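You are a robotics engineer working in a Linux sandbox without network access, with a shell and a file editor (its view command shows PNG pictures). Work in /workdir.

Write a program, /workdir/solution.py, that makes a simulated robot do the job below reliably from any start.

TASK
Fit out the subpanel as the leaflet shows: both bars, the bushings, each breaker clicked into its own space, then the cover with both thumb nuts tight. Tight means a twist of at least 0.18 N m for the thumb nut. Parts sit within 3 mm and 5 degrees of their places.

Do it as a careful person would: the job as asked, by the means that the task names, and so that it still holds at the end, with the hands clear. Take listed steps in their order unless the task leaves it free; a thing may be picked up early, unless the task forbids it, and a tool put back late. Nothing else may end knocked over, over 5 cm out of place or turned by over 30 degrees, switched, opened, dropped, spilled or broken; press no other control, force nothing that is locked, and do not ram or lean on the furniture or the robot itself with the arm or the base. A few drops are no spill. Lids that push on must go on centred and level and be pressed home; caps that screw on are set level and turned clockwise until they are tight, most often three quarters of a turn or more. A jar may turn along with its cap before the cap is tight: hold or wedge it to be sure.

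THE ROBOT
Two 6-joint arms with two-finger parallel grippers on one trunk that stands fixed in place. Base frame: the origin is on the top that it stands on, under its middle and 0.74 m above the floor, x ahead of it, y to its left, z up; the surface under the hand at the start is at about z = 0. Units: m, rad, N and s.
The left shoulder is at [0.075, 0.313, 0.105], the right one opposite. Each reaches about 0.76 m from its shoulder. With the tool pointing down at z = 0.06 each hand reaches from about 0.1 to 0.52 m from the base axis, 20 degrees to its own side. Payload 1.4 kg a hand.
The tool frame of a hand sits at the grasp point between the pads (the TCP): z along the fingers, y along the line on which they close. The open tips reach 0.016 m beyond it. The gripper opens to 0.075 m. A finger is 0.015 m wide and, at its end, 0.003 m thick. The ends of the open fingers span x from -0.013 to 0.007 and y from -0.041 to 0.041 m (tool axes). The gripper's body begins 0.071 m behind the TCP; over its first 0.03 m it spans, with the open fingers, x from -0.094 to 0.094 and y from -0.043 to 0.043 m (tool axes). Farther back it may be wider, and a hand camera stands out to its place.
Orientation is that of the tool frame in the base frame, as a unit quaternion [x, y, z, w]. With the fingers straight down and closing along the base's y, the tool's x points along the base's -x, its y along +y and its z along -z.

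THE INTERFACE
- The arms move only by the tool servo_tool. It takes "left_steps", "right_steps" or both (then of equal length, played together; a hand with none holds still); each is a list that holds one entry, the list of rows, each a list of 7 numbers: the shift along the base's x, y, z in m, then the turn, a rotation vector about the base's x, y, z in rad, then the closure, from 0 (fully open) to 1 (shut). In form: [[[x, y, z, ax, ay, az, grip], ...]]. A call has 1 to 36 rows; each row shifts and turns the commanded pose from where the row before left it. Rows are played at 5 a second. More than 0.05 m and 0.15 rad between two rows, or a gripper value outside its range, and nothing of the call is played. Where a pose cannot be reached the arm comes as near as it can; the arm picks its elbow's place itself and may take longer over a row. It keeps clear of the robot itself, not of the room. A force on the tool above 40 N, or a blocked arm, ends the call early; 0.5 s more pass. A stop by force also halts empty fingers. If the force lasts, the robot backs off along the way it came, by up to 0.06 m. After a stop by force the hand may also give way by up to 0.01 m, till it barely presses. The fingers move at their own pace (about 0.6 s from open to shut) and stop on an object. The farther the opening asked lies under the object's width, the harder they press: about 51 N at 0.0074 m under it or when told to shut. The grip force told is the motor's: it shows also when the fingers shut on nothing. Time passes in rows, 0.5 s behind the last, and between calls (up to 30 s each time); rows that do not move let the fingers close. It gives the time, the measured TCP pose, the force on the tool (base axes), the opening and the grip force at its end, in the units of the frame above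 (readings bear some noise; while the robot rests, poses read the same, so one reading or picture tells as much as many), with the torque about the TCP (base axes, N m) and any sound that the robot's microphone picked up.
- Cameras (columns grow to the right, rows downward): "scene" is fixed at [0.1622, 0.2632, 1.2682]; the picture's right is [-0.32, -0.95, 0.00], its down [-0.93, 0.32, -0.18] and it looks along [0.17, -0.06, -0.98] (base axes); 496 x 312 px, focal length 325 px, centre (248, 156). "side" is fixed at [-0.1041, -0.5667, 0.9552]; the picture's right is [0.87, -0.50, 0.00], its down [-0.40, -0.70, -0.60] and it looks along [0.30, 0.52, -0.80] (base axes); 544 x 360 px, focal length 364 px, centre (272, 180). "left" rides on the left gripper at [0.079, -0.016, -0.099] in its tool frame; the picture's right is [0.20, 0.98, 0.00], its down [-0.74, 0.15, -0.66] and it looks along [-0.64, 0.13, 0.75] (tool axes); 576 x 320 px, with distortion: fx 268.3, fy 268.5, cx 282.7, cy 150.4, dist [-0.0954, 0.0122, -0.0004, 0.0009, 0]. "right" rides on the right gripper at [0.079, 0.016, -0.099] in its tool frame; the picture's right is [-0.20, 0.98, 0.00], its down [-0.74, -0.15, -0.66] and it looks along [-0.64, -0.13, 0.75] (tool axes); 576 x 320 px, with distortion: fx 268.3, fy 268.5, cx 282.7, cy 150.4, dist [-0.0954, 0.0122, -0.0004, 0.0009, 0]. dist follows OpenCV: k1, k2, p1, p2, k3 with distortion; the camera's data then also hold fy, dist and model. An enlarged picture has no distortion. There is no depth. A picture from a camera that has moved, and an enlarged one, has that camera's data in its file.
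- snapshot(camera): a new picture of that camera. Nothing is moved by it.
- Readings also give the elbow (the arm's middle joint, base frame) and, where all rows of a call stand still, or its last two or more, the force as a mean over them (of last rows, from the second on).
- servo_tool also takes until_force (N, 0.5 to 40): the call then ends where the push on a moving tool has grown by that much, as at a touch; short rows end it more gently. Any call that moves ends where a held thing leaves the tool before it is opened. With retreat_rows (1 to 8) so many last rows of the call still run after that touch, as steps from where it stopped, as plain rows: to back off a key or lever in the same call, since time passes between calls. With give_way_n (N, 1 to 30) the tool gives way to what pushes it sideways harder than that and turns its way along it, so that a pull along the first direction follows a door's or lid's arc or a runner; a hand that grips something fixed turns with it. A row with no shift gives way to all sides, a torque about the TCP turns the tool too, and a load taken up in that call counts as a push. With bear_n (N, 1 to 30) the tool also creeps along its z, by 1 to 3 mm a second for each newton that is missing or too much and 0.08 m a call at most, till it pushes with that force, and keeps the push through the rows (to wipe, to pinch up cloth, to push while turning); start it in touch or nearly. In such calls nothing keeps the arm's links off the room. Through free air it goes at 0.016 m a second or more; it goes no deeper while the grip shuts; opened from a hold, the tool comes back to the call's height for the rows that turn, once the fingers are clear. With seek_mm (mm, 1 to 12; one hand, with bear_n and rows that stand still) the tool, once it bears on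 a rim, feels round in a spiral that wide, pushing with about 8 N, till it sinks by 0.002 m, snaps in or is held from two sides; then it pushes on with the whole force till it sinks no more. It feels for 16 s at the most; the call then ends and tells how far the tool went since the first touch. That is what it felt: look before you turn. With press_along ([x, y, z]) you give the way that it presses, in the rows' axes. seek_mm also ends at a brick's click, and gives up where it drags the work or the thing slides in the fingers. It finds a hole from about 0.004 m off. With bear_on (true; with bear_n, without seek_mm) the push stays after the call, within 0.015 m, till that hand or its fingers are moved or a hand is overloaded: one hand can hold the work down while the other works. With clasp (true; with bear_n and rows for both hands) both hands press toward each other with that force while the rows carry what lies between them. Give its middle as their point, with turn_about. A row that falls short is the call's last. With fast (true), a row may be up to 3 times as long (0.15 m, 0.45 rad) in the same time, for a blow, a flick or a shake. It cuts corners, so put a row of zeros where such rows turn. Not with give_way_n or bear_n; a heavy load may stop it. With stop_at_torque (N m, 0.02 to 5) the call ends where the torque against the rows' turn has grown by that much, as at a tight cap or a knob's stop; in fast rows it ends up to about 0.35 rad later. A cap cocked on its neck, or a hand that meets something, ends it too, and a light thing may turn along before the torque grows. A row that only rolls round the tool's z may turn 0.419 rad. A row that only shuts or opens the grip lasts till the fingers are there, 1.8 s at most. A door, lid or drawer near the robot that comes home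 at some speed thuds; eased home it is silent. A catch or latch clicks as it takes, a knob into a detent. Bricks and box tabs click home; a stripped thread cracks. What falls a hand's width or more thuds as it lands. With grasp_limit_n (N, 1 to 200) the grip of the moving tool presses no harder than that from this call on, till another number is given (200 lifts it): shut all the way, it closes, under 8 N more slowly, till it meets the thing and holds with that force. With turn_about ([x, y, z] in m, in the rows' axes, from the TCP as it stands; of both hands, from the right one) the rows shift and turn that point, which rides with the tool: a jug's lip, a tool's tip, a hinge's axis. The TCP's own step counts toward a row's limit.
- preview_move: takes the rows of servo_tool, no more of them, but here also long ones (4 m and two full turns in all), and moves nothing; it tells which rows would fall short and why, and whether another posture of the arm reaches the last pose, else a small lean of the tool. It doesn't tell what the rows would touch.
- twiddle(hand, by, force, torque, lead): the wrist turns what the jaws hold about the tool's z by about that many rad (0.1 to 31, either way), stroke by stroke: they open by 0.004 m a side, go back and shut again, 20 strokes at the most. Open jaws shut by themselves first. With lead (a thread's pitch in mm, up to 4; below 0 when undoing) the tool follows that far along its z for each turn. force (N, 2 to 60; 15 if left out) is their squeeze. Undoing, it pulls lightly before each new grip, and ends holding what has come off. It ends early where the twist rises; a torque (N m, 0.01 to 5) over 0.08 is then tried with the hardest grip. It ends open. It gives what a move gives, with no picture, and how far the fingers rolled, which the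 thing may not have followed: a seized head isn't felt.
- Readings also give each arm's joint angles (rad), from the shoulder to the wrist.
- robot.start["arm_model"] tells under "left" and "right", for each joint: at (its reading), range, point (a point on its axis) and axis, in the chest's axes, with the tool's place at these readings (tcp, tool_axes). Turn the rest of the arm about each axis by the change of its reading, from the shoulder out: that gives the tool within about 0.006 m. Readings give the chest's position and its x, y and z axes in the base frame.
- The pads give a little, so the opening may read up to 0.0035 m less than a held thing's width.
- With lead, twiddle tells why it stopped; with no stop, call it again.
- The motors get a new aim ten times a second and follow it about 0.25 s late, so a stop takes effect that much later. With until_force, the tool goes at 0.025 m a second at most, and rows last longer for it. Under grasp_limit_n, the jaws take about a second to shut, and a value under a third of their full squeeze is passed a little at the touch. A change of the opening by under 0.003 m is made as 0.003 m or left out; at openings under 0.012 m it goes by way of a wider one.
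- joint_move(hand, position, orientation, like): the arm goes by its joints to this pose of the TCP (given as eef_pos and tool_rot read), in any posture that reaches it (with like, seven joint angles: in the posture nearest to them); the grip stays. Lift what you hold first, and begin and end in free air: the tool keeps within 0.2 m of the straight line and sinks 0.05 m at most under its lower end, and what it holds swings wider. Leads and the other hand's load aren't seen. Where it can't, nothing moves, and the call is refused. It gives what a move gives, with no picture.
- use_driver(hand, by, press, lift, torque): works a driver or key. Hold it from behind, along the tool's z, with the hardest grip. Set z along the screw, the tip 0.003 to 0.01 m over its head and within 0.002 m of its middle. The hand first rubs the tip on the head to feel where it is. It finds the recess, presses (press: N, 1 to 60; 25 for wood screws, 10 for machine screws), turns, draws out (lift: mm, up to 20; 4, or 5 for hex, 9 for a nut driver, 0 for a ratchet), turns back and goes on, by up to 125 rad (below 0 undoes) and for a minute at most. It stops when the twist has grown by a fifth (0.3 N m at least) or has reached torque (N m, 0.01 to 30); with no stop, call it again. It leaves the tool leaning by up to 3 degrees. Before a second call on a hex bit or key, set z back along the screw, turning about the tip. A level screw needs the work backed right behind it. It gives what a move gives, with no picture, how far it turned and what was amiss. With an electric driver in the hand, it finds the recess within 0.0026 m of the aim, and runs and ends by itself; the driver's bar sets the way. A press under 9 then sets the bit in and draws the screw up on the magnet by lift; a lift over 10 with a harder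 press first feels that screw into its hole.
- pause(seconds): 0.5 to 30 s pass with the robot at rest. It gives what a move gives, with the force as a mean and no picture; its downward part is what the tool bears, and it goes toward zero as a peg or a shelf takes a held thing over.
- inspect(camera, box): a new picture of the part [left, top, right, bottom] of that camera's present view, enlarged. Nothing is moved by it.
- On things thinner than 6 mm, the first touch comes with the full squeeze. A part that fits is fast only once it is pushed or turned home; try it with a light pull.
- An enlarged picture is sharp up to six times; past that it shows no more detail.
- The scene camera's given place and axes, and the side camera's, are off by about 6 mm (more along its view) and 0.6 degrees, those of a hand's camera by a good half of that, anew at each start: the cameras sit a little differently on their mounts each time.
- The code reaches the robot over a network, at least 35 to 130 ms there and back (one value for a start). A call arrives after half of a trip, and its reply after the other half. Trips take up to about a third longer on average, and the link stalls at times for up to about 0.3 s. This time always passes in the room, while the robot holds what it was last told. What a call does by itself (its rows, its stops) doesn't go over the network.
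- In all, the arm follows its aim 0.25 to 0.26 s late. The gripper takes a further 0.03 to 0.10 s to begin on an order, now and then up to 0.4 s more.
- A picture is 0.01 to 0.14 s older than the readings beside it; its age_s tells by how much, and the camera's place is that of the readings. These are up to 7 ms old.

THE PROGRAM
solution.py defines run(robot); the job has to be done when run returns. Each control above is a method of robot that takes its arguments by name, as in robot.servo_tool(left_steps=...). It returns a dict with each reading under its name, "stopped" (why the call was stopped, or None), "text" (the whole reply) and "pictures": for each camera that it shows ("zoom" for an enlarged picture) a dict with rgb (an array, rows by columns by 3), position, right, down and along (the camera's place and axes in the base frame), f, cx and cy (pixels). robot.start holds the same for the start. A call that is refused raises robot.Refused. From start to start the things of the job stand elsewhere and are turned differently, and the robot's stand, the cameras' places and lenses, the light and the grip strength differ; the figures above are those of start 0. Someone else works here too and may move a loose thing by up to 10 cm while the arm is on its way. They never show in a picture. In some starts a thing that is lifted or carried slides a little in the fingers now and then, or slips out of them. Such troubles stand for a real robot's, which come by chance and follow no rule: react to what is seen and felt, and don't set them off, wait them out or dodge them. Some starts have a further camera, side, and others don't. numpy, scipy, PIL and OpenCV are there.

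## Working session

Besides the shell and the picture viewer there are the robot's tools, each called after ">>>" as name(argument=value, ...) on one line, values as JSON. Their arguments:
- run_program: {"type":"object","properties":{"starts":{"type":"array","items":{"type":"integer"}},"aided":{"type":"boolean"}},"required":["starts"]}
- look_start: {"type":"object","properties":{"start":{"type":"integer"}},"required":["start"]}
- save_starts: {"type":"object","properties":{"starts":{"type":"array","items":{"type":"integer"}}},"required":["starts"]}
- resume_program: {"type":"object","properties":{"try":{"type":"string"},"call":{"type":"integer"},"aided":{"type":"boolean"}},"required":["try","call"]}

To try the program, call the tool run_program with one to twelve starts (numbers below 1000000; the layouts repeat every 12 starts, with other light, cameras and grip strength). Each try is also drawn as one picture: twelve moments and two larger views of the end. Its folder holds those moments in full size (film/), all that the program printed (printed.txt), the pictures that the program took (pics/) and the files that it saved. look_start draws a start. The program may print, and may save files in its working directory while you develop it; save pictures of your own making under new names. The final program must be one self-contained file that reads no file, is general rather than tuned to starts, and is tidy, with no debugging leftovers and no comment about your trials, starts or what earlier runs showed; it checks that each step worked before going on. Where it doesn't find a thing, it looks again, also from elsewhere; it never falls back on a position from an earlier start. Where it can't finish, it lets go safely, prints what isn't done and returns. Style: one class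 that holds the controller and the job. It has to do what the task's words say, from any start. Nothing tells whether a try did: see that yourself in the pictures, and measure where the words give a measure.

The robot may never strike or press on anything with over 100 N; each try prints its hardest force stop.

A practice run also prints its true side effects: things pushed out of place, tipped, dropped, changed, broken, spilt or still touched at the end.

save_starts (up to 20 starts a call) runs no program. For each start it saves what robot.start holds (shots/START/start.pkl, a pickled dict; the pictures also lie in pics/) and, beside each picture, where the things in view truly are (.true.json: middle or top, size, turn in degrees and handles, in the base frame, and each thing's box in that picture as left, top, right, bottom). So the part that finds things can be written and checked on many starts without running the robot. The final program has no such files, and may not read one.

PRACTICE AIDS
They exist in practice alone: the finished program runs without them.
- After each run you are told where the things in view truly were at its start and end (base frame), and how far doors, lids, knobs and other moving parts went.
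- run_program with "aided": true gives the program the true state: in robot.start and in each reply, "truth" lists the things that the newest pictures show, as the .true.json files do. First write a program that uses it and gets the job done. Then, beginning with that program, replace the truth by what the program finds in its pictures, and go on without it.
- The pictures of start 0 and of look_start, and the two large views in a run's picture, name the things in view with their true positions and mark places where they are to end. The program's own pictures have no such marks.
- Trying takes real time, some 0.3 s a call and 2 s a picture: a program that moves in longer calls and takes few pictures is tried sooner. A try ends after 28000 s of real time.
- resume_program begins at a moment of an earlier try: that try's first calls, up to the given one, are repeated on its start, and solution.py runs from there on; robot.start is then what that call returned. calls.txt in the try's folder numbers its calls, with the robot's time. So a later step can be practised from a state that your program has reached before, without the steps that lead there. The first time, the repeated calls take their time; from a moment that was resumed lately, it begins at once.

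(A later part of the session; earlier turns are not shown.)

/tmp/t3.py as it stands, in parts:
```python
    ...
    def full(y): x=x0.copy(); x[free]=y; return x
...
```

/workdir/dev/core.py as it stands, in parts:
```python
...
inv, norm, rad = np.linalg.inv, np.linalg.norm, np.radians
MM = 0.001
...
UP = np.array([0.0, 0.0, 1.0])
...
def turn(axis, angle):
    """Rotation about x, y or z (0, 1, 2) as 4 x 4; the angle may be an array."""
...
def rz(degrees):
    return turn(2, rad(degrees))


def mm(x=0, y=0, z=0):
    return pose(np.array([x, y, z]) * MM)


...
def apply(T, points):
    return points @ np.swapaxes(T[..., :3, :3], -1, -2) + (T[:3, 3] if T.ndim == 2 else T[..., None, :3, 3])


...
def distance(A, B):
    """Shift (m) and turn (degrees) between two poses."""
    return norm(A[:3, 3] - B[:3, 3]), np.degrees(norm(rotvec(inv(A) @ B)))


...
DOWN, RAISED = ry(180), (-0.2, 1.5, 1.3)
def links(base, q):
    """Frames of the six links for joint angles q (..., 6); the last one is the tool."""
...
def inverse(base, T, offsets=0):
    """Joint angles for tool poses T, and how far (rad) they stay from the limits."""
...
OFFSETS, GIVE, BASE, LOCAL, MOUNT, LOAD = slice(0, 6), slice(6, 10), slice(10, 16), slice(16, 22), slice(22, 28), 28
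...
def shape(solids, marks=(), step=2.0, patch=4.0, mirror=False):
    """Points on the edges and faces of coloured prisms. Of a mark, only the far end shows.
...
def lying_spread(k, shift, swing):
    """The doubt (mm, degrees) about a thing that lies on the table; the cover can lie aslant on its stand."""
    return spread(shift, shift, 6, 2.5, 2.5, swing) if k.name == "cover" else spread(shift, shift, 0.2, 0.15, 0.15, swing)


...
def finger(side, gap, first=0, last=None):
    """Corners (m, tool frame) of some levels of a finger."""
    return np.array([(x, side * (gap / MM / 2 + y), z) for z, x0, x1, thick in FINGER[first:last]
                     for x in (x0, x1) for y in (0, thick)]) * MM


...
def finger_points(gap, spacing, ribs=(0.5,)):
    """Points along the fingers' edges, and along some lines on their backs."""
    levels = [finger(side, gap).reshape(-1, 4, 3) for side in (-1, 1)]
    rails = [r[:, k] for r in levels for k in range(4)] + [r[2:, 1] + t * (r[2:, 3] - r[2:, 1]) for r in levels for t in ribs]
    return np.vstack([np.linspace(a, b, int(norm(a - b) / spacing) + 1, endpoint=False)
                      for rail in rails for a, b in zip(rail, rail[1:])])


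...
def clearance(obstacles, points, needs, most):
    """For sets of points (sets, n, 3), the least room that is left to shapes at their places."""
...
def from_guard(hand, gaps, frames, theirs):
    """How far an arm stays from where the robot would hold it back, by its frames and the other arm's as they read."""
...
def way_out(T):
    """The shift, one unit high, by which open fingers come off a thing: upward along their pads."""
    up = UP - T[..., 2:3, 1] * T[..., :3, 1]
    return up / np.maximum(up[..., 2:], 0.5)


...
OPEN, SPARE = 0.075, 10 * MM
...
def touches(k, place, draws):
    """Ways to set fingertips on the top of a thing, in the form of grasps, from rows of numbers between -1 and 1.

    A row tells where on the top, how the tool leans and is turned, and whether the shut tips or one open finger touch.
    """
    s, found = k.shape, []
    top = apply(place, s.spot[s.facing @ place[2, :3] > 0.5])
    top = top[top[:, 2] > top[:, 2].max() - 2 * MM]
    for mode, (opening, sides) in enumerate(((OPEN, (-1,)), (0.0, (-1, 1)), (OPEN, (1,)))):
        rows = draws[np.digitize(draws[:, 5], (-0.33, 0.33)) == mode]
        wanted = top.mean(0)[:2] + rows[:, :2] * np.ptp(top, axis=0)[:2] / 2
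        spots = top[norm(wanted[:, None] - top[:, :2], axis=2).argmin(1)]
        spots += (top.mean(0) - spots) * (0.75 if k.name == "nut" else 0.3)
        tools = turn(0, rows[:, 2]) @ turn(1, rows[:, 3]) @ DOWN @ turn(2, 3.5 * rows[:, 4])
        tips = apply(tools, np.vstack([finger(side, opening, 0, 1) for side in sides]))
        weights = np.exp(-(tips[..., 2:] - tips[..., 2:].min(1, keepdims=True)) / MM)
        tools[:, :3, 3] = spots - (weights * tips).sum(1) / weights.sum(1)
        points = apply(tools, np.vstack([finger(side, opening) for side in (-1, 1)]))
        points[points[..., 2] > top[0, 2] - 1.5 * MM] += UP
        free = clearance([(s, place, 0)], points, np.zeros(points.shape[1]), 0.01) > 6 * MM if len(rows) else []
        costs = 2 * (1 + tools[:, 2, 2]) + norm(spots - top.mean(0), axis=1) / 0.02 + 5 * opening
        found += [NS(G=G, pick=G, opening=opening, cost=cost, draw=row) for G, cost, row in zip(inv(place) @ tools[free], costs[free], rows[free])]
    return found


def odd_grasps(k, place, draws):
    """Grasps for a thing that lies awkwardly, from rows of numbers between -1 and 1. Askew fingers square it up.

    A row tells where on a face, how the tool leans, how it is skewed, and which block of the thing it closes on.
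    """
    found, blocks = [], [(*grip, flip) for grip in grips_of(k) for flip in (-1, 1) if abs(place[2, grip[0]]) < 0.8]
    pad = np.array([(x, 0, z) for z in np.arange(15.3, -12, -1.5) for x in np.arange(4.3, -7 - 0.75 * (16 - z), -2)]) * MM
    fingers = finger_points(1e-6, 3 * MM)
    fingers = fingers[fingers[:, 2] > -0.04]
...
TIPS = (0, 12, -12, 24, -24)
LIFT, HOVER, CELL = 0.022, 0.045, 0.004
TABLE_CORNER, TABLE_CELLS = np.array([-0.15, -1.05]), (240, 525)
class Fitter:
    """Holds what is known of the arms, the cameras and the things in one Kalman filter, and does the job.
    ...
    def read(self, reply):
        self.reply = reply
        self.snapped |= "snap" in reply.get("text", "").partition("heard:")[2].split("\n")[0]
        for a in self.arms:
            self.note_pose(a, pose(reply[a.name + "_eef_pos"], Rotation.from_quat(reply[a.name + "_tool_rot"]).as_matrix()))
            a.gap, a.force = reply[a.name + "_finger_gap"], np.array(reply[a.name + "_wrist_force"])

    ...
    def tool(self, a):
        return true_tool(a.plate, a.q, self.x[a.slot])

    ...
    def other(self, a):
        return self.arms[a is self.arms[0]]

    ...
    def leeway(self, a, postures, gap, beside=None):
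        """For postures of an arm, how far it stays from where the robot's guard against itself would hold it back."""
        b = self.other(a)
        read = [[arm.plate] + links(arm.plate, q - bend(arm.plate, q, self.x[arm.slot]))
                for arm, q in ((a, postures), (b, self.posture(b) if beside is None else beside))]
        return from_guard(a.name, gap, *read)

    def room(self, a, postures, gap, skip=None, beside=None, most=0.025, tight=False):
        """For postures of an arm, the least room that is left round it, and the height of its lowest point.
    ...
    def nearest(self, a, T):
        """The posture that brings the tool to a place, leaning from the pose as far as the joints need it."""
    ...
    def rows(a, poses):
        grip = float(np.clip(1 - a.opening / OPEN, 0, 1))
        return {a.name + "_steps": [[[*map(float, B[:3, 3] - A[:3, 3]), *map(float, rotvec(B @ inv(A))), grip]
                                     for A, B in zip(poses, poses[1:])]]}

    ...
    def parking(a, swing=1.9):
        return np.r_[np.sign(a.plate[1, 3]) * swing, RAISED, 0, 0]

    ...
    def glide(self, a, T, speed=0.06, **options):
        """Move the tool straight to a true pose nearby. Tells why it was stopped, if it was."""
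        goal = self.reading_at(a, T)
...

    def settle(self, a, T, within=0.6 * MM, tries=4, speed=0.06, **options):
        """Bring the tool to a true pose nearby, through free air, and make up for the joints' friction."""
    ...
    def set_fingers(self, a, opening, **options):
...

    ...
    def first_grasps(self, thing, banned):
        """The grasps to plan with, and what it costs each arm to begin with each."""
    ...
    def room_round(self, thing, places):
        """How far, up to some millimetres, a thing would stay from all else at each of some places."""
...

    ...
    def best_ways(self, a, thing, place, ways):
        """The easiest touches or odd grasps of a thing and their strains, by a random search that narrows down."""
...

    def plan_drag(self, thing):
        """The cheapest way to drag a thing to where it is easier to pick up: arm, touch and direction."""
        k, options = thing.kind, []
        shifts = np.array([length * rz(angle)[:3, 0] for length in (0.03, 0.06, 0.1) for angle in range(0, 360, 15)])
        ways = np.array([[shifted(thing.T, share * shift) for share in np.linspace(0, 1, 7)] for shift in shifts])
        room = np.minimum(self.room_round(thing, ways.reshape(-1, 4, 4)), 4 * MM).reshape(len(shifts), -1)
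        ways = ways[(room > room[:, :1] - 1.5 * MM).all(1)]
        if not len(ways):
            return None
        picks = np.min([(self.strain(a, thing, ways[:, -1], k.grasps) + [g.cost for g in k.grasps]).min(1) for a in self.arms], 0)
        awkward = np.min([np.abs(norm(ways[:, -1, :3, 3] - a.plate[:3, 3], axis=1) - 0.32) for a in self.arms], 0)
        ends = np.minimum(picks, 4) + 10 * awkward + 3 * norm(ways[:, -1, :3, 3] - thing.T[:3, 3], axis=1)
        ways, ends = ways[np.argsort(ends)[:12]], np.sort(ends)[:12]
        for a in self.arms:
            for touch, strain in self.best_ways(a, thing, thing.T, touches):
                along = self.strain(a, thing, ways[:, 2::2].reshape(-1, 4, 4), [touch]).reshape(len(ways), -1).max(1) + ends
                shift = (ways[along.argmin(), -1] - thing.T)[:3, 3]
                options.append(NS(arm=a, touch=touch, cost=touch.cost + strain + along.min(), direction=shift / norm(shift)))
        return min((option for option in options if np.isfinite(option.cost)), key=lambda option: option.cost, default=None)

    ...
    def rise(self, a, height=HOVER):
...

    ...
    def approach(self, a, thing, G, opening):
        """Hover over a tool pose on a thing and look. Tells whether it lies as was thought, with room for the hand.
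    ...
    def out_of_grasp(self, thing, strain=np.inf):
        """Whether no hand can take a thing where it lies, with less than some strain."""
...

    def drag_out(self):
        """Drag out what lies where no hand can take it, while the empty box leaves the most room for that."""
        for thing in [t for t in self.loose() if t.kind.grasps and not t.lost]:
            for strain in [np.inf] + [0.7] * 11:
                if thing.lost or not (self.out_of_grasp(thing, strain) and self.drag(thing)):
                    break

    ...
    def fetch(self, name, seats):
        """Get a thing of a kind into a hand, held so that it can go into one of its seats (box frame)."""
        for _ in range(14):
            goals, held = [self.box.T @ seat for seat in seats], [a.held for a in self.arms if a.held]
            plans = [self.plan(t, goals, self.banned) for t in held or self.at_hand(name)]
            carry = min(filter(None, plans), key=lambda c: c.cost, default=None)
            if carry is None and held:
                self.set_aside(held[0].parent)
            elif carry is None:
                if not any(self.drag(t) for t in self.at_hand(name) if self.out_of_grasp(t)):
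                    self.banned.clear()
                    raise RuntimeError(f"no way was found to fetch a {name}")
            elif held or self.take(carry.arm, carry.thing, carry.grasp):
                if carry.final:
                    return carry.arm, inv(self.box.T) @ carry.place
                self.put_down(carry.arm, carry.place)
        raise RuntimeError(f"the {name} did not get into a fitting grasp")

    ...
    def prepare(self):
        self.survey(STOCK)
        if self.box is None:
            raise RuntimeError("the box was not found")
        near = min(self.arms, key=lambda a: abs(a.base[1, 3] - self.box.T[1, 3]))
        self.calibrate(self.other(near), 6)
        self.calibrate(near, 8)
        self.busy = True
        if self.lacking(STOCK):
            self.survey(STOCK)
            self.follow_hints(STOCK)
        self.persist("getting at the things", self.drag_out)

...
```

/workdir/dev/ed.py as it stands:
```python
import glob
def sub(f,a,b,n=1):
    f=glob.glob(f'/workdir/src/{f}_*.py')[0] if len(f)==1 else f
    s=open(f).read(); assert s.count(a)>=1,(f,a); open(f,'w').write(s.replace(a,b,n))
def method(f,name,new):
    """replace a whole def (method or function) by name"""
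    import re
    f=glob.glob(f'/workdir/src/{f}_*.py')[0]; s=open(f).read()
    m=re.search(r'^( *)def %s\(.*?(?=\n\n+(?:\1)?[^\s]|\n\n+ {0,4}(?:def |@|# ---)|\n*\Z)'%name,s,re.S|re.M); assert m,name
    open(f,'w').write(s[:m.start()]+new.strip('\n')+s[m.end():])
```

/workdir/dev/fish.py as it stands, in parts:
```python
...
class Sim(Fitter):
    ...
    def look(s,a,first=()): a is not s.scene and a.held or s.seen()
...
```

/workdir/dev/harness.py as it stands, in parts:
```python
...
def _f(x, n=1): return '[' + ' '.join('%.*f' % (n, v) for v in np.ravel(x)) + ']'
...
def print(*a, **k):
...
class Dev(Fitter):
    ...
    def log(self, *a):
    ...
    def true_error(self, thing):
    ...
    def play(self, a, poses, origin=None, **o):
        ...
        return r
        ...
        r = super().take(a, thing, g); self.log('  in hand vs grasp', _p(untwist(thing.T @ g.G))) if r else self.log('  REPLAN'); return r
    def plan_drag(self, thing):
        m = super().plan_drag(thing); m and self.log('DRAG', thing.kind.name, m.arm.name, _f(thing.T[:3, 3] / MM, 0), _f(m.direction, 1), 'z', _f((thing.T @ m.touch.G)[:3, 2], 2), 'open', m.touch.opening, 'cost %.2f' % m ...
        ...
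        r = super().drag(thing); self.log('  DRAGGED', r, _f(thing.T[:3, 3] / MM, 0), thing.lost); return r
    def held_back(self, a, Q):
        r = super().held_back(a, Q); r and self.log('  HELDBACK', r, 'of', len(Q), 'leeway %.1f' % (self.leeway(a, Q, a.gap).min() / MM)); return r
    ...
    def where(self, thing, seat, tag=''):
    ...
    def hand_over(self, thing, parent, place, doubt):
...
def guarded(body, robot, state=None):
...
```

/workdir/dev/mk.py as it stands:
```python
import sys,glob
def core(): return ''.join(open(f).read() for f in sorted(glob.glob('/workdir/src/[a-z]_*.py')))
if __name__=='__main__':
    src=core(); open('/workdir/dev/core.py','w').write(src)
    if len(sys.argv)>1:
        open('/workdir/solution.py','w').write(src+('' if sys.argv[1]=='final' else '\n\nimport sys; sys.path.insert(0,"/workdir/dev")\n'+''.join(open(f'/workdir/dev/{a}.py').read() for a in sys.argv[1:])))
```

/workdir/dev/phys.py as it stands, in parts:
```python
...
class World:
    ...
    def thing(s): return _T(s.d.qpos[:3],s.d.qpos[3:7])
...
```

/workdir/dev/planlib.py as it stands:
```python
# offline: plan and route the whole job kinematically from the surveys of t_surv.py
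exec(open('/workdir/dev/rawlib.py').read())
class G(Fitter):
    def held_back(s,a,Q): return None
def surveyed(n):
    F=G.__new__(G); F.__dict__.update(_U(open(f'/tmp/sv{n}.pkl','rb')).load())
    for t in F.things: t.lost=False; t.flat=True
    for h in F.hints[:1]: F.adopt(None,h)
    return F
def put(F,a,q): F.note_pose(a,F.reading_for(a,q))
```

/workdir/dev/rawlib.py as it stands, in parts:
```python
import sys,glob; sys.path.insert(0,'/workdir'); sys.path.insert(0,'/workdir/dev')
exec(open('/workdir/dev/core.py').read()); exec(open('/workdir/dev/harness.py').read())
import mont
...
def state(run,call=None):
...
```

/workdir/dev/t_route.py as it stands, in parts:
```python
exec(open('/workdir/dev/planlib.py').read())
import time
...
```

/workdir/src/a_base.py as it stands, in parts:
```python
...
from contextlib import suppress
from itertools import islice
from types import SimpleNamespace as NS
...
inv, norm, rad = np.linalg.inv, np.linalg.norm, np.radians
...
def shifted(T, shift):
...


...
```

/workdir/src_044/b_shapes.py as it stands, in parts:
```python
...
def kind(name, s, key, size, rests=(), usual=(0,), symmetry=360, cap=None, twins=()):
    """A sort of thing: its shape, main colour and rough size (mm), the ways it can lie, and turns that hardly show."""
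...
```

```bash
cd /workdir/dev; export OMP_NUM_THREADS=1 OPENBLAS_NUM_THREADS=1; sed -n 145,152p ../src/b_shapes.py; cat > t_push.py <<'E'
exec(open('/workdir/dev/planlib.py').read())
run=sys.argv[1]; F=state(run,state(run,'all')[0]); F.__class__=G; a=F.arms[1]; rng=np.random.default_rng(0)
nut=min((t for t in F.things if t.kind.name=='nut'),key=lambda t:t.T[0,3]); print(_f(F.box.T[:2,3]/MM),_f(a.plate[:3,3]/MM))
park=F.parking(F.arms[0])
def best(tip,gap=0.0,side=(-1,1),extra=None):
    d=rng.uniform(-1,1,(3000,3))
    for it in range(5):
        tools=turn(0,d[:,0])@turn(1,d[:,1])@DOWN@turn(2,3.3*d[:,2])
        tips=apply(tools,np.vstack([finger(s,gap,0,1) for s in side])); w=np.exp(-(tips[...,2:]-tips[...,2:].min(1,keepdims=True))/MM)
        tools[:,:3,3]=tip-(w*tips).sum(1)/w.sum(1)
        q,m=inverse(a.base,tools,F.x[a.slot][OFFSETS]); ok=m>0.055; sc=np.full(len(d),-1.)
        if not ok.any(): return 'none'
        i=np.flatnonzero(ok)[:500]; sc[i]=F.room(a,q[i],gap,nut,park,0.012,True)[0]
        o=np.argsort(-sc)[:20]; top=(sc[o[0]],q[o[0]],tools[o[0]],m[o[0]]); d=np.repeat(d[o],25,0)+rng.normal(size=(500,3))*[.1,.1,.06]*0.6**it
    return 'room %.1f lee %.1f m %.2f z%s y%s'%(top[0]/MM,F.leeway(a,top[1][None],gap,park)[0]/MM,top[3],_f(top[2][:3,2],1),_f(top[2][:3,1],1))+_f(top[1],1)
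c=apply(F.box.T,np.array([-122,-72,0])*MM); print(_f(c/MM))
print('top',best(c+[0,0,0.015]))
for az in (0,30,50,70,90,120):
    print(az,best(c+rz(az)[:3,0]*0.018+[0,0,0.009]))
E
python3 t_push.py 48_214; python3 t_push.py 48_226
```

```text
def nut_shape():
    return shape([(prism(ring(0, 0, 13, 32), 3, 15), "grey"), (prism(ring(0, 0, 7.8, 20), 0, 3), None)],
                 [(prism(ring(0, 0, radius, 16), 3, end), "dark") for radius, end in ((4.1, 0), (3.3, 15))], step=1.2, patch=2.5, mirror=True)


def cover_shape():
    sheet = [block(-97, 4.5, -147, 147, 0, 2), block(47.6, 97, -147, 147, 0, 2),
             block(4.5, 47.6, 103.7, 147, 0, 2), block(4.5, 47.6, -147, -103.7, 0, 2), block(-18, -10, -30, 30, 2, 22)]
[249.1 -301.5] [60.1 -300.2 0.0]
[127.2 -373.7 -0.1]
top room 2.6 lee 2.6 m 0.43 z[-0.1 -0.1 -1.0] y[1.0 -0.0 -0.1][-1.0 -0.6 2.6 1.1 0.2 0.6]
0 room 1.6 lee 0.1 m 0.38 z[0.2 -0.0 -1.0] y[0.9 -0.2 0.2][-1.4 -0.7 2.7 1.1 -0.2 0.4]
30 room 1.3 lee -0.8 m 0.43 z[0.2 0.2 -1.0] y[1.0 -0.3 0.2][-1.4 -0.5 2.6 1.1 -0.2 0.4]
50 room 0.5 lee -2.7 m 0.41 z[0.2 0.1 -1.0] y[1.0 -0.1 0.2][-1.3 -0.6 2.7 1.1 -0.2 0.3]
70 room 0.1 lee -3.6 m 0.40 z[0.1 -0.0 -1.0] y[1.0 0.0 0.1][-1.1 -0.7 2.7 1.1 -0.0 0.4]
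90 room -0.6 lee 2.5 m 0.15 z[-0.6 0.2 -0.7] y[0.4 -0.7 -0.6][-0.7 0.0 2.4 1.4 0.3 1.9]
120 room -0.6 lee -3.5 m 0.32 z[-0.3 -0.5 -0.8] y[0.6 0.5 -0.6][0.1 -0.3 2.6 1.2 0.5 1.0]
[245.2 -299.7] [60.1 -300.0 0.0]
[122.8 -370.9 0.1]
top room 2.6 lee 2.6 m 0.44 z[-0.1 -0.1 -1.0] y[1.0 -0.0 -0.1][-1.0 -0.6 2.6 1.1 0.2 0.6]
0 room 1.3 lee -0.6 m 0.38 z[0.2 -0.0 -1.0] y[0.9 -0.2 0.2][-1.5 -0.7 2.7 1.1 -0.2 0.3]
30 room -1.0 lee 2.3 m 0.27 z[-0.5 -0.1 -0.8] y[0.8 -0.4 -0.5][-0.5 -0.1 2.5 1.3 0.4 1.5]
50 room 0.5 lee -2.7 m 0.41 z[0.2 0.1 -1.0] y[1.0 -0.1 0.1][-1.3 -0.6 2.6 1.1 -0.2 0.4]
70 room 0.2 lee -3.2 m 0.40 z[0.1 -0.0 -1.0] y[1.0 0.0 0.1][-1.1 -0.7 2.7 1.1 -0.0 0.4]
90 room 0.1 lee -3.4 m 0.41 z[-0.0 -0.0 -1.0] y[1.0 0.1 -0.0][-1.1 -0.7 2.7 1.1 0.0 0.5]
120 room -0.7 lee -4.9 m 0.33 z[-0.3 -0.5 -0.8] y[0.7 0.5 -0.5][-0.0 -0.4 2.6 1.2 0.5 1.0]
```

```bash
cd /workdir/dev; export OMP_NUM_THREADS=1 OPENBLAS_NUM_THREADS=1; cat > pushlib.py <<'E'
def search_corner(F,a,nut,mode,rng,keep=1):
    """mode: grasp | shut | open ; returns best by guard leeway among those free of real contact"""
    park=F.parking(F.other(a)); c=nut.T[:3,3]*[1,1,0]; lee=Fitter.leeway
    d=rng.uniform(-1,1,(12000,6))
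    for it in range(7):
        tools=turn(0,d[:,0])@turn(1,d[:,1])@DOWN@turn(2,3.3*d[:,2])
        if mode=='grasp':
            y=np.cross(tools[:,:3,2],np.cross(UP,tools[:,:3,1])); y=tools[:,:3,1]; gap=0.031; side=(-1,1)
            tips=apply(tools,np.array([[-.001,s*0.0127,0.016] for s in side])); tools[:,:3,3]=c+[0,0,0.011]-tips.mean(1)-UP*(np.abs(y[:,2:])*0.0127)
            tools[:,:3,3]+=tools[:,:3,0]*[1,1,0]*0.004*d[:,3:4].clip(-1,1)
        else:
            gap,side=(0.0,(-1,1)) if mode=='shut' else (OPEN,(1,)) if mode=='open+' else (OPEN,(-1,))
            tips=apply(tools,np.vstack([finger(s,gap,0,1) for s in side])); w=np.exp(-(tips[...,2:]-tips[...,2:].min(1,keepdims=True))/MM)
            az=rad(80+50*d[:,3].clip(-1,1)); r=0.021+0.006*d[:,4].clip(-1,1)
            tools[:,:3,3]=c+np.c_[r*np.cos(az),r*np.sin(az),0*r+0.010]-(w*tips).sum(1)/w.sum(1)
        q,m=inverse(a.base,tools,F.x[a.slot][OFFSETS]); i=np.flatnonzero(m>0.055)
        L=lee(F,a,q[i],gap,park); o=np.argsort(-L)[:900]; i,L=i[o],L[o]
        F.leeway=lambda *x,**k: np.ones(len(i)); room=F.room(a,q[i],gap,None,park,0.012,True)[0]; del F.leeway
        sc=np.minimum(room-MM,0)*4+L
        o=np.argsort(-sc)[:40]; top=[NS(q=q[i[j]],T=tools[i[j]],gap=gap,lee=L[j],room=room[j],m=m[i[j]],d=d[i[j]]) for j in o]
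        d=np.repeat(d[i[o]],22,0)+rng.normal(size=(len(o)*22,6))*[.1,.1,.06,.4,.4,0]*0.65**it
    return top[:keep]
def show(t): return 'room %.1f lee %.1f m %.2f z%s y%s az %.0f'%(t.room/MM,t.lee/MM,t.m,_f(t.T[:3,2],1),_f(t.T[:3,1],1),80+50*np.clip(t.d[3],-1,1))+_f(t.q,1)
E
cat > t_push.py <<'E'
exec(open('/workdir/dev/planlib.py').read()); exec(open('/workdir/dev/pushlib.py').read())
run=sys.argv[1]; F=state(run,state(run,'all')[0]); F.__class__=G; a=F.arms[1]; rng=np.random.default_rng(0)
nut=min((t for t in F.things if t.kind.name=='nut'),key=lambda t:t.T[0,3])
for y in (-72,-82,-90):
    nut.T=F.box.T@mm(-122-(y<-72)*4,y,0); print(y)
    for mode in ('grasp','shut','open+','open-'): print('  ',mode,show(search_corner(F,a,nut,mode,rng)[0]))
E
(python3 t_push.py 48_214 > /tmp/p1.txt 2>&1 & python3 t_push.py 48_226 > /tmp/p2.txt 2>&1; wait); cat /tmp/p1.txt; head -5 /tmp/p2.txt
```

```text
-72
   grasp room -1.2 lee 13.7 m 0.40 z[-0.4 0.0 -0.9] y[-0.1 1.0 0.1] az 33[-0.4 -0.1 2.5 1.2 0.1 -0.5]
   shut room -1.3 lee 37.1 m 0.11 z[-0.6 0.5 -0.6] y[-0.6 0.3 0.8] az 30[-0.5 0.3 2.2 1.5 -0.1 -1.6]
   open+ room -1.6 lee 31.3 m 0.44 z[-0.4 -0.2 -0.9] y[-0.3 0.9 -0.1] az 30[-0.3 -0.0 2.4 1.1 0.3 -0.5]
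   open- room -1.2 lee 29.3 m 0.51 z[-0.1 0.0 -1.0] y[0.9 0.5 -0.1] az 30[-0.5 -0.3 2.5 1.1 0.0 0.6]
-82
   grasp room -1.0 lee 7.1 m 0.45 z[0.0 0.2 -1.0] y[0.3 0.9 0.2] az 33[-1.0 -0.4 2.5 1.1 -0.1 -0.7]
   shut room -1.1 lee 33.7 m 0.12 z[-0.7 0.4 -0.6] y[-0.6 0.2 0.8] az 30[-0.4 0.3 2.3 1.4 -0.1 -1.6]
   open+ room -1.2 lee 28.5 m 0.47 z[-0.4 -0.3 -0.9] y[-0.4 0.9 -0.1] az 30[-0.2 -0.1 2.5 1.1 0.3 -0.6]
   open- room 1.0 lee 22.3 m 0.51 z[-0.1 -0.1 -1.0] y[1.0 0.0 -0.1] az 30[-0.7 -0.4 2.5 1.0 0.1 0.9]
-90
   grasp room -0.8 lee 7.9 m 0.48 z[0.0 0.1 -1.0] y[0.4 0.9 0.1] az 30[-1.0 -0.5 2.6 1.1 -0.1 -0.6]
   shut room -1.2 lee 34.0 m 0.11 z[-0.7 0.3 -0.6] y[-0.6 0.2 0.8] az 30[-0.4 0.3 2.3 1.4 -0.0 -1.7]
   open+ room -1.1 lee 26.4 m 0.49 z[-0.3 -0.2 -0.9] y[-0.2 1.0 -0.2] az 30[-0.4 -0.2 2.5 1.1 0.4 -0.5]
   open- room 1.0 lee 23.7 m 0.49 z[-0.0 -0.2 -1.0] y[1.0 0.1 -0.0] az 30[-0.7 -0.5 2.6 1.0 0.2 0.8]
-72
   grasp room -1.0 lee 13.5 m 0.41 z[-0.4 0.0 -0.9] y[-0.1 1.0 0.1] az 31[-0.4 -0.1 2.5 1.2 0.1 -0.5]
   shut room -1.2 lee 36.5 m 0.11 z[-0.6 0.5 -0.6] y[-0.6 0.2 0.8] az 30[-0.5 0.3 2.2 1.5 -0.2 -1.6]
   open+ room -1.7 lee 31.1 m 0.46 z[-0.4 -0.2 -0.9] y[-0.3 1.0 -0.1] az 30[-0.3 -0.1 2.4 1.1 0.3 -0.5]
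   open- room -1.4 lee 30.2 m 0.51 z[-0.1 0.0 -1.0] y[0.9 0.5 -0.1] az 30[-0.5 -0.3 2.5 1.1 0.0 0.5]
```

```bash
cd /workdir/dev; export OMP_NUM_THREADS=1 OPENBLAS_NUM_THREADS=1; sed -i 's/np.minimum(room-MM,0)\*4+L/np.minimum(room-MM,0)*40+L/; s/o=np.argsort(-L)\[:900\]/o=np.flatnonzero(L>-0.02)[:1500]/; s/az=rad(80+50\*/az=rad(85+35*/; s/80+50\*np/85+35*np/' pushlib.py; (python3 t_push.py 48_214 > /tmp/p1.txt 2>&1 & python3 t_push.py 48_226 > /tmp/p2.txt 2>&1; wait); cat /tmp/p1.txt; head -5 /tmp/p2.txt
```

```text
-72
   grasp room 1.1 lee -9.5 m 0.42 z[0.3 0.1 -1.0] y[0.4 0.9 0.2] az 96[-1.2 -0.7 2.6 1.1 -0.3 -0.7]
   shut room 1.1 lee -3.1 m 0.42 z[0.2 0.2 -0.9] y[1.0 -0.2 0.2] az 50[-1.5 -0.5 2.6 1.1 -0.3 0.3]
   open+ room 1.0 lee -1.7 m 0.07 z[0.0 0.3 -0.9] y[-1.0 0.3 0.1] az 50[-0.7 -0.5 2.6 1.2 -0.3 -1.9]
   open- room 1.3 lee 12.2 m 0.50 z[-0.1 -0.0 -1.0] y[1.0 0.1 -0.1] az 50[-0.6 -0.4 2.6 1.1 0.1 0.8]
-82
   grasp room 1.1 lee -7.3 m 0.40 z[0.3 0.0 -0.9] y[0.5 0.8 0.2] az 65[-1.4 -0.7 2.7 1.1 -0.3 -0.8]
   shut room 1.1 lee -0.5 m 0.43 z[0.1 0.2 -1.0] y[1.0 -0.2 0.1] az 50[-1.4 -0.4 2.6 1.1 -0.1 0.4]
   open+ room 1.2 lee -3.4 m 0.43 z[0.2 -0.1 -1.0] y[0.4 0.9 0.0] az 86[-1.1 -0.7 2.6 1.1 -0.1 -0.8]
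   open- room 1.1 lee 17.2 m 0.51 z[-0.1 -0.0 -1.0] y[1.0 0.1 -0.1] az 50[-0.7 -0.4 2.6 1.0 0.1 0.8]
-90
   grasp room 1.1 lee -7.4 m 0.42 z[0.2 0.4 -0.9] y[1.0 -0.0 0.3] az 50[-1.6 0.0 2.4 1.1 -0.2 -0.1]
   shut room 1.1 lee 2.6 m 0.41 z[0.1 -0.0 -1.0] y[1.0 -0.1 0.1] az 50[-1.2 -0.7 2.6 1.1 -0.1 0.4]
   open+ room 1.0 lee -2.1 m 0.42 z[0.2 -0.1 -1.0] y[0.2 1.0 -0.1] az 86[-1.1 -0.7 2.6 1.0 -0.1 -0.8]
   open- room 1.2 lee 19.4 m 0.50 z[-0.1 -0.1 -1.0] y[1.0 0.1 -0.1] az 50[-0.6 -0.5 2.6 1.0 0.1 0.8]
-72
   grasp room 1.1 lee -8.9 m 0.41 z[0.3 0.1 -1.0] y[0.5 0.9 0.2] az 99[-1.2 -0.7 2.6 1.1 -0.2 -0.7]
   shut room 1.0 lee -3.4 m 0.42 z[0.3 0.2 -0.9] y[1.0 -0.2 0.2] az 53[-1.5 -0.4 2.6 1.1 -0.3 0.3]
   open+ room 1.1 lee -3.5 m 0.42 z[-0.1 0.0 -1.0] y[-1.0 0.2 0.1] az 50[-0.2 -0.5 2.6 1.1 -0.0 -1.6]
   open- room 1.2 lee 12.7 m 0.50 z[-0.1 -0.0 -1.0] y[1.0 0.1 -0.1] az 50[-0.6 -0.4 2.6 1.1 0.1 0.8]
```

```bash
cd /workdir/dev; export OMP_NUM_THREADS=1 OPENBLAS_NUM_THREADS=1; grep -H " DRAG " ../runs/0[2-4]*/log.txt | grep -v "DRAG nut" | sed 's/..\/runs\///' | cut -c1-120 | head; cp -r ../src ../src_048; cat > e1.py <<'E'
exec(open('ed.py').read())
sub('e','''def odd_grasps(k, place, draws):''','''def shoves(k, place, draws):
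    """Ways to set fingertips just behind a thing, in the form of grasps, from rows of numbers between -1 and 1.

    A row tells how the tool leans and is turned, which finger pushes, toward where, and how far the hand is open.
    """
    corners, centre = apply(place, k.shape.corners), apply(place, k.shape.centre)
    top, fingers = corners[:, 2].max(), finger_points(1e-6, 3 * MM)
    fingers = fingers[fingers[:, 2] > -0.04]
    openings, directions = (OPEN * (0.6 + 0.8 * draws[:, 7])).clip(0, OPEN), turn(2, 3.5 * draws[:, 6])[:, :3, 0]
    tools = turn(0, draws[:, 2]) @ turn(1, draws[:, 3]) @ DOWN @ turn(2, 3.5 * draws[:, 4])
    points = apply(tools, fingers + np.sign(fingers) * [0, 0.5, 0] * openings[:, None, None])
    pushing = (fingers[:, 1] * draws[:, 5:6] > 0) | (openings[:, None] == 0)
    tools[:, 2, 3] = min(0.6 * top, 0.012) - np.where(pushing, points[..., 2], np.inf).min(1)
    ahead = np.where(pushing & (points[..., 2] + tools[:, 2:3, 3] < top), np.einsum("npi,ni->np", points, directions), -np.inf)
    weights = np.exp((ahead - ahead.max(1, keepdims=True)) / (2 * MM))[..., None]
    front = (weights * points).sum(1) / weights.sum(1)
    back = ((corners - centre) @ directions.T).min(0) - 3.5 * MM - ahead.max(1) + (front * directions).sum(1)
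    tools[:, :2, 3] = (centre + back[:, None] * directions - front)[:, :2]
    points += tools[:, None, :3, 3]
    free = (points[..., 2].min(1) > 3 * MM) & (clearance([(k.shape, place, 0)], points, np.zeros(len(fingers)), 0.01) > 2 * MM)
    return [NS(G=G, pick=G, opening=openings[i], direction=directions[i], cost=1 + tools[i, 2, 2], draw=draws[i], on_top=False)
            for i, G in zip(np.flatnonzero(free), inv(place) @ tools[free])]


def odd_grasps(k, place, draws):''')
sub('e','''        costs = 2 * (1 + tools[:, 2, 2]) + norm(spots - top.mean(0), axis=1) / 0.02 + 5 * opening
        found += [NS(G=G, pick=G, opening=opening, cost=cost, draw=row) for G, cost, row in zip(inv(place) @ tools[free], costs[free], rows[free])]
''','''        costs = 2 * (2 + tools[:, 2, 2]) + norm(spots - top.mean(0), axis=1) / 0.02 + 5 * opening
        found += [NS(G=G, pick=G, opening=opening, direction=turn(2, 3.5 * row[6])[:3, 0], cost=cost, draw=row, on_top=True)
                  for G, cost, row in zip(inv(place) @ tools[free], costs[free], rows[free])]
''')
method('g','plan_drag','''
    def prospects(self, thing, directions):
        """For each of some directions, the cost of moving a thing that way over the table and of picking it up there."""
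        shifts = np.array([0.03, 0.06, 0.1])[:, None, None] * directions
        ways = np.array([[shifted(thing.T, share * shift) for share in np.linspace(0, 1, 7)] for shift in shifts.reshape(-1, 3)])
        room, ends = np.minimum(self.room_round(thing, ways.reshape(-1, 4, 4)), 4 * MM).reshape(len(ways), -1), ways[:, -1]
        picks = np.min([(self.strain(a, thing, ends, thing.kind.grasps) + [g.cost for g in thing.kind.grasps]).min(1) for a in self.arms], 0)
        awkward = np.min([np.abs(norm(ends[:, :3, 3] - a.plate[:3, 3], axis=1) - 0.32) for a in self.arms], 0)
        costs = np.where((room > room[:, :1] - 1.5 * MM).all(1), np.minimum(picks, 4) + 10 * awkward, np.inf)
        return (costs.reshape(3, -1) + 3 * norm(shifts, axis=2)).min(0)

    def plan_shift(self, thing):
        """The cheapest way to push or drag a thing toward where it is easier to pick up: the arm and its touch."""
        directions = rz(np.arange(0, 360, 15))[:, :3, 0]
        costs, options = self.prospects(thing, directions), []

        def promising(ways, *arguments):
            every = ways(*arguments)
            for touch in every:
                touch.cost += costs[(directions @ touch.direction).argmax()]
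            return [touch for touch in every if touch.cost < costs.min() + 5]

        for ways in (shoves, touches):
            for a in self.arms:
                for touch, strain in self.best_ways(a, thing, thing.T, partial(promising, ways)):
                    ends = shifted(thing.T, np.array([[0.01], [STROKE]]) * touch.direction)
                    options.append((touch.cost + max(strain, *self.strain(a, thing, ends, [touch], tight=True)[:, 0]), a, touch))
        cost, a, touch = min(options, key=lambda option: option[0], default=(np.inf, None, None))
        return (a, touch) if np.isfinite(cost) else None
''')
sub('f','LIFT, HOVER, CELL = 0.022, 0.045, 0.004','LIFT, HOVER, STROKE, CELL = 0.022, 0.045, 0.022, 0.004')
sub('a','from itertools import islice','from functools import partial\nfrom itertools import islice')
E
python3 e1.py; python3 mk.py; grep -n "^def shifted" -A6 ../src/a_base.py; grep -n "^def turn" -A8 ../src/a_base.py; cat > t_push.py <<'E'
exec(open('/workdir/dev/planlib.py').read())
run=sys.argv[1]; F=state(run,state(run,'all')[0]); F.__class__=G; F.banned=[]
F.things=[t for t in F.things if t.parent is not F.box]
nut=min((t for t in F.things if t.kind.name=='nut'),key=lambda t:t.T[0,3])
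for x,y in ((-122,-72),(-126,-88),(-118,-88),(-135,-88),(-126,-104)):
    nut.T=F.box.T@mm(x,y,0); t=time.time(); r=F.plan_shift(nut)
    if r is None: print(x,y,None); continue
    a,g=r; T=nut.T@g.G; q=F.nearest(a,T)[None]
    print(x,y,a.name,g.on_top,'cost %.1f'%g.cost,'dir',_f(g.direction),'open %.0f'%(g.opening/MM),'z',_f(T[:3,2]),'y',_f(T[:3,1]),'room',_f(F.room(a,q,g.opening,nut,F.parking(F.other(a)))[0]/MM),'lee',_f(F.leeway(a,q,g.opening,F.parking(F.other(a)))/MM),'t %.0f'%(time.time()-t),'grasp %.1f'%F.first_grasps(nut,[])[1].min(),flush=True)
E
(python3 t_push.py 48_214 > /tmp/p1.txt 2>&1 & python3 t_push.py 48_226 > /tmp/p2.txt 2>&1; wait); cat /tmp/p1.txt /tmp/p2.txt
```

```text
034_start142/log.txt: 117   231 DRAG white breaker right [404 -609 12] [0 100 0] z [0.21 -0.08 -0.98]
034_start142/log.txt: 128   248 DRAG bushing left [511 16 -0] [-87 50 0] z [0.28 -0.14 -0.95]
034_start142/log.txt: 140   275 DRAG ground bar right [575 -37 -0] [-97 -26 0] z [0.46 -0.05 -0.89]
039_start144/log.txt: 866   837 DRAG orange breaker right [380 -169 92] [-30 -52 0] z [0.24 0.07 -0.97] open 0.0 cost 0.
039_start144/log.txt:1317  1392 DRAG yellow breaker left [390 42 12] [0 100 0] z [0.10 -0.08 -0.99] open 0.0 cost 1.21
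039_start154/log.txt: 562   424 DRAG ground bar right [575 -43 -0] [-97 -26 0] z [0.37 0.15 -0.92] open 0.0 cost 2.49
039_start154/log.txt: 574   433 DRAG ground bar right [575 -43 -0] [-97 -26 0] z [0.38 0.18 -0.91] open 0.0 cost 2.51
039_start154/log.txt: 586   441 DRAG ground bar right [575 -43 -0] [-97 -26 0] z [0.37 0.03 -0.93] open 0.0 cost 2.52
039_start154/log.txt: 598   450 DRAG ground bar right [575 -43 -0] [-97 -26 0] z [0.43 0.03 -0.90] open 0.0 cost 2.55
039_start154/log.txt: 610   459 DRAG ground bar right [575 -43 -0] [-97 -26 0] z [0.43 -0.06 -0.90] open 0.0 cost 2.56
78:def shifted(T, shift):
79-    T = T.copy()
80-    T[..., :3, 3] += shift
81-    return T
82-
83-
84-def distance(A, B):
38:def turn(axis, angle):
39-    """Rotation about x, y or z (0, 1, 2) as 4 x 4; the angle may be an array."""
40-    angle = np.asarray(angle, float)
41-    T = np.zeros(angle.shape + (4, 4))
42-    i, j = (axis + 1) % 3, (axis + 2) % 3
43-    T[..., axis, axis] = T[..., 3, 3] = 1
44-    T[..., i, i] = T[..., j, j] = np.cos(angle)
45-    T[..., j, i] = np.sin(angle)
46-    T[..., i, j] = -T[..., j, i]
Traceback (most recent call last):
  File "/workdir/dev/t_push.py", line 6, in <module>
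    nut.T=F.box.T@mm(x,y,0); t=time.time(); r=F.plan_shift(nut)
                                              ~~~~~~~~~~~~^^^^^
  File "<string>", line 1997, in plan_shift
  File "<string>", line 80, in shifted
ValueError: non-broadcastable output operand with shape (3,) doesn't match the broadcast shape (2,3)
Traceback (most recent call last):
  File "/workdir/dev/t_push.py", line 6, in <module>
    nut.T=F.box.T@mm(x,y,0); t=time.time(); r=F.plan_shift(nut)
                                              ~~~~~~~~~~~~^^^^^
  File "<string>", line 1997, in plan_shift
  File "<string>", line 80, in shifted
ValueError: non-broadcastable output operand with shape (3,) doesn't match the broadcast shape (2,3)
```

```bash
cd /workdir/dev; export OMP_NUM_THREADS=1 OPENBLAS_NUM_THREADS=1; cat > e1.py <<'E'
exec(open('ed.py').read())
sub('g','ends = shifted(thing.T, np.array([[0.01], [STROKE]]) * touch.direction)','ends = [shifted(thing.T, share * STROKE * touch.direction) for share in (0.5, 1)]')
sub('e','''    top, fingers = corners[:, 2].max(), finger_points(1e-6, 3 * MM)
''','''    bottom, top, fingers = corners[:, 2].min(), corners[:, 2].max(), finger_points(1e-6, 3 * MM)
    heights = bottom + 9 * MM + draws[:, 0].clip(0) * max(top - bottom - 14 * MM, 0)
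''')
sub('e','min(0.6 * top, 0.012) - np.where','heights - np.where')
sub('e','tools[:, 2:3, 3] < top)','tools[:, 2:3, 3] < top + MM)')
sub('e','''    return [NS(G=G, pick=G, opening=openings[i], direction=directions[i], cost=1 + tools[i, 2, 2], draw=draws[i], on_top=False)
''','''    costs = 1 + tools[:, 2, 2] + 20 * (heights - bottom)
    return [NS(G=G, pick=G, opening=openings[i], direction=directions[i], cost=costs[i], draw=draws[i], on_top=False)
''')
sub('e','A row tells how the tool leans and is turned, which finger pushes,','A row tells how high up, how the tool leans and is turned, which finger pushes,')
sub('e','(0.75 if k.name == "nut" else 0.3)','(0.6 if k.name == "nut" else 0.3)')
method('h','drag','''
    def push(self, a, T, direction):
        """Lower a fingertip behind a thing and push it. Tells how far it should have gone."""
        self.settle(a, shifted(T, 0.008 * way_out(T)), 1.0 * MM, 3, until_force=20)
        self.settle(a, T, 1.0 * MM, 2)
        self.glide(a, shifted(T, STROKE * direction), 0.03, until_force=15)
        gone = (self.tool(a) - T)[:3, 3] @ direction
        self.glide(a, shifted(T, (gone - 5 * MM) * direction))
        return gone - 3.5 * MM

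    def drag(self, a, T, direction):
        """Set a fingertip on a thing and draw it along. Tells how far it should have gone."""
        self.settle(a, shifted(T, 0.004 * UP), 1.2 * MM, 3)
        self.glide(a, shifted(T, -0.004 * UP), 0.015, until_force=7)
        start, led, gone = self.tool(a), 0.0, 0.0
        for _ in range(16):
            if gone < STROKE and (start - self.tool(a))[2, 3] < 3 * MM:
                ahead = 3 * MM * (a.force[2] > 6)
                self.play(a, [shifted(a.read, ahead * direction + np.clip(a.force[2] / 3 - 3.3, -2, 2) * MM * UP)])
                led, gone = led + ahead, (self.tool(a) - start)[:3, 3] @ direction
        self.play(a, [shifted(a.read, 0.8 * (gone - led) * direction + height * UP) for height in (0, 0.008)])
        return 0.7 * gone

    def shift(self, thing):
        """Move a thing a short way toward where it is easier to pick up. Tells whether there was a way to try it."""
        a, touch = self.plan_shift(thing)
        if touch and self.approach(a, thing, touch.G, touch.opening):
            before, T = thing.T, thing.T @ touch.G
            self.settle(a, shifted(T, LIFT * way_out(T)), 2.5 * MM, 2, until_force=22)
            gone = (self.drag if touch.on_top else self.push)(a, T, touch.direction)
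            self.hand_over(thing, None, shifted(before, gone * touch.direction), lying_spread(thing.kind, 4, 10))
            self.rise(a)
            self.look(a, [thing])
            if distance(thing.T, before)[0] > 3 * MM:
                self.banned.pop()
        return touch is not None
''')
sub('g','''        cost, a, touch = min(options, key=lambda option: option[0], default=(np.inf, None, None))
        return (a, touch) if np.isfinite(cost) else None
''','''        return min([(np.inf, None, None)] + options, key=lambda option: option[0])[1:]
''')
sub('g','the arm and its touch.','an arm and its touch, if any.')
sub('h','self.out_of_grasp(thing, strain) and self.drag(thing)','self.out_of_grasp(thing, strain) and self.shift(thing)')
sub('h','if not any(self.drag(t) for','if not any(self.shift(t) for')
sub('h','''    def drag_out(self):
        """Drag out what''','''    def shift_out(self):
        """Move out what''')
sub('h','self.drag_out)','self.shift_out)')
s=open('harness.py').read(); i=s.index('    def plan_drag'); j=s.index('    def held_back')
open('harness.py','w').write(s[:i]+'''    def plan_shift(self, thing):
        a, g = super().plan_shift(thing); g and self.log('DRAG', thing.kind.name, a.name, 'top' if g.on_top else 'side', _f(thing.T[:3, 3] / MM, 0), _f(g.direction, 1), 'z', _f((thing.T @ g.G)[:3, 2], 2), 'open %.0f' % (g.opening / MM), 'cost %.2f' % g.cost); return a, g
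    def shift(self, thing):
        r = super().shift(thing); self.log('  DRAGGED', r, _f(thing.T[:3, 3] / MM, 0), thing.lost, self.true_error(thing)); return r
'''+s[j:])
sub('t_push.py','if r is None','if r[1] is None')
E
python3 e1.py; python3 mk.py; (python3 t_push.py 48_214 > /tmp/p1.txt 2>&1 & python3 t_push.py 48_226 > /tmp/p2.txt 2>&1; wait); cat /tmp/p1.txt /tmp/p2.txt; grep -n "drag" fish.py | cut -c1-150
```

```text
-122 -72 right True cost 3.8 dir [-0.1 -1.0 0.0] open 0 z [-0.1 -0.1 -1.0] y [1.0 -0.1 -0.1] room [1.9] lee [1.4] t 5 grasp inf
-126 -88 right False cost 1.8 dir [0.0 -1.0 0.0] open 54 z [-0.0 -0.1 -1.0] y [0.9 0.3 -0.1] room [1.2] lee [-0.7] t 6 grasp inf
-118 -88 right True cost 4.1 dir [0.1 -1.0 0.0] open 75 z [-0.1 0.0 -1.0] y [0.5 -0.9 -0.0] room [3.7] lee [5.3] t 6 grasp inf
-135 -88 right True cost 4.0 dir [0.2 -1.0 0.0] open 0 z [0.3 0.3 -0.9] y [0.0 0.9 0.3] room [0.2] lee [-3.6] t 5 grasp inf
-126 -104 right False cost 1.7 dir [-0.3 -0.9 0.0] open 40 z [-0.1 -0.3 -1.0] y [1.0 0.0 -0.1] room [2.5] lee [2.5] t 6 grasp 1.0
-122 -72 right True cost 4.3 dir [0.1 -1.0 0.0] open 75 z [0.2 -0.2 -1.0] y [1.0 0.1 0.2] room [1.1] lee [0.2] t 5 grasp inf
-126 -88 right False cost 1.8 dir [-0.0 -1.0 0.0] open 40 z [-0.0 -0.1 -1.0] y [1.0 0.1 -0.1] room [0.3] lee [-1.9] t 5 grasp inf
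-118 -88 right True cost 4.2 dir [0.0 -1.0 0.0] open 75 z [-0.0 0.1 -1.0] y [0.5 -0.8 -0.1] room [4.8] lee [8.0] t 6 grasp inf
-135 -88 None
-126 -104 right False cost 1.9 dir [-0.6 -0.8 0.0] open 75 z [0.0 -0.0 -1.0] y [0.4 -0.9 0.1] room [1.5] lee [-0.3] t 6 grasp 1.2
41:    def drag(s,t):
42:        r=super().drag(t); s.say('drag' if r else 'nodrag'); return r
```

```bash
cd /workdir/dev; export OMP_NUM_THREADS=1 OPENBLAS_NUM_THREADS=1; cat x11.py | head -20; ls *guard* 2>/dev/null; cat > x12.py <<'E'
def body(F):
    a = F.arms[1]; rng = np.random.default_rng(1); park = F.parking(F.arms[0]); out = []
    d = rng.uniform(-1, 1, (60000, 6)); tools = turn(0, 0.45 * d[:, 0]) @ turn(1, 0.45 * d[:, 1]) @ DOWN @ turn(2, 3.3 * d[:, 2])
    tools[:, :3, 3] = [0.135, -0.375, 0.028] + d[:, 3:] * [0.025, 0.025, 0.004]
    q, m = inverse(a.plate, tools); i = np.flatnonzero(m > 0.15)
    for gap in (0.075, 0.045, 0.031, 0.0):
        F.set_fingers(a, gap)
        L = from_guard('right', gap, [a.plate] + links(a.plate, q[i]), [F.arms[0].plate] + links(F.arms[0].plate, F.arms[0].q))
        for j in np.flatnonzero((L > -0.013) & (L < 0.005))[:70]:
            T = tools[i[j]]; far = shifted(T, [0.03, -0.04, 0.04])
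            text = F.robot.preview_move(**F.rows(a, [a.read, far, T]))['text']
            out.append((gap, T, q[i[j]], L[j], text[:400]))
    pickle.dump(out, open('probe.pkl', 'wb'))
def run(robot): guarded(body, robot, '/workdir/runs/048_start214/state_175.pkl')
E
python3 mk.py harness x12
```

```text
def body(F):
    F.banned=[]; t=[t for t in F.things if t.lost][0]; t.T=mm(120,-386,0); t.lost=False
    def truth(): 
        t=[t for t in F.robot.truth if 'nut' in t['name'] and t['centre'][0]<0.2]; return t and _f(np.array(t[0]['centre'])/MM,0)
    for depth,length,bear in ((3,30,12),(3,30,12),(3,50,12)):
        thing=min([t for t in F.at_hand('nut')],key=lambda t:t.T[0,3]); F.banned=[]
        a=F.arms[1]; ways=[(t.cost+s+5*t.opening,t) for t,s in F.best_ways(a,thing,thing.T,touches)]; touch=min(ways,key=lambda w:w[0])[1]
        if not F.approach(a,thing,touch.G,touch.opening): print('> no approach'); continue
        before=truth(); T=thing.T@touch.G
        F.settle(a, shifted(T, LIFT * way_out(T)), 2.5 * MM, 2, until_force=22)
        F.settle(a, shifted(T, 0.004 * UP), 1.2 * MM, 3)
        F.glide(a, shifted(T, -0.004 * UP), 0.015, until_force=7)
        F.play(a,[shifted(a.read,-depth*MM*UP*s) for s in (0.5,1)]); f0=a.force[2]; p0=F.tool(a)[:3,3]
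        n=int(length/4)+1
        F.play(a,[shifted(a.read,np.array([0,-length*MM*(i+1)/n,0])) for i in range(n)],**(dict(bear_n=bear,press_along=[0,0,-1]) if bear else {})); f1=a.force; p1=F.tool(a)[:3,3]
        F.hand_over(thing,None,shifted(thing.T,(p1-p0)*[.5,.5,0]),lying_spread(thing.kind,8,10))
        F.play(a,[shifted(a.read,(depth+4)*MM*UP)]); F.rise(a); F.look(a,[thing])
        print('>',depth,length,bear,'open',touch.opening,'z',_f(T[:3,2],2),'F %.0f'%f0,_f(f1,0),'tool moved',_f((p1-p0)/MM),before,truth(),thing.lost,F.out_of_grasp(thing))
def run(robot): guarded(body,robot,'/workdir/runs/045_start202/state_112.pkl')
```

>>> resume_program(try="048_start214", call=175, aided=true)

```text
start 214: the program ran to its end; ended at 319 s after 284 calls; force stops 0; side effects: none; picture: runs/049_start214/film.png
truly, at the start (base frame, m): neutral bar middle [0.352, 0.245, 0.008], turned 142.0 degrees; ground bar middle [0.574, -0.039, 0.008], turned -7.0 degrees; cable bushing middle [0.511, 0.014, 0.013], turned 105.0 degrees; cable bushing middle [0.42, -0.367, 0.013], turned -109.0 degrees; cable bushing middle [0.449, -0.287, 0.013], turned 121.0 degrees; subpanel cover middle [0.235, 0.011, 0.02], turned -167.0 degrees; orange double breaker middle [0.212, -0.808, 0.025], turned -131.0 degrees; yellow breaker middle [0.292, -0.503, 0.012], turned 175.0 degrees; white breaker middle [0.396, -0.644, 0.012], turned 84.0 degrees; blue breaker middle [0.296, -0.595, 0.012], turned 98.0 degrees; yellow breaker middle [0.355, -0.799, 0.012], turned -64.0 degrees; yellow breaker middle [0.117, -0.697, 0.012], turned 175.0 degrees; white breaker middle [0.099, -0.557, 0.012], turned -104.0 degrees; thumb nut middle [0.123, -0.373, 0.008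], turned 149.0 degrees; thumb nut middle [0.43, -0.487, 0.008], turned 102.0 degrees
truly, at the end (base frame, m): neutral bar middle [0.352, 0.245, 0.008], turned 142.0 degrees; ground bar middle [0.574, -0.039, 0.008], turned -7.0 degrees; cable bushing middle [0.511, 0.014, 0.013], turned 105.0 degrees; cable bushing middle [0.42, -0.367, 0.013], turned -109.0 degrees; cable bushing middle [0.449, -0.287, 0.013], turned 121.0 degrees; subpanel cover middle [0.235, 0.011, 0.02], turned -167.0 degrees; orange double breaker middle [0.212, -0.808, 0.025], turned -131.0 degrees; yellow breaker middle [0.292, -0.503, 0.012], turned 175.0 degrees; white breaker middle [0.396, -0.644, 0.012], turned 84.0 degrees; blue breaker middle [0.296, -0.595, 0.012], turned 98.0 degrees; yellow breaker middle [0.355, -0.799, 0.012], turned -64.0 degrees; yellow breaker middle [0.117, -0.697, 0.012], turned 175.0 degrees; white breaker middle [0.099, -0.557, 0.012], turned -104.0 degrees; thumb nut middle [0.108, -0.39, 0.008], turned 158.0 degrees; thumb nut middle [0.43, -0.487, 0.008], turned 102.0 degrees
```

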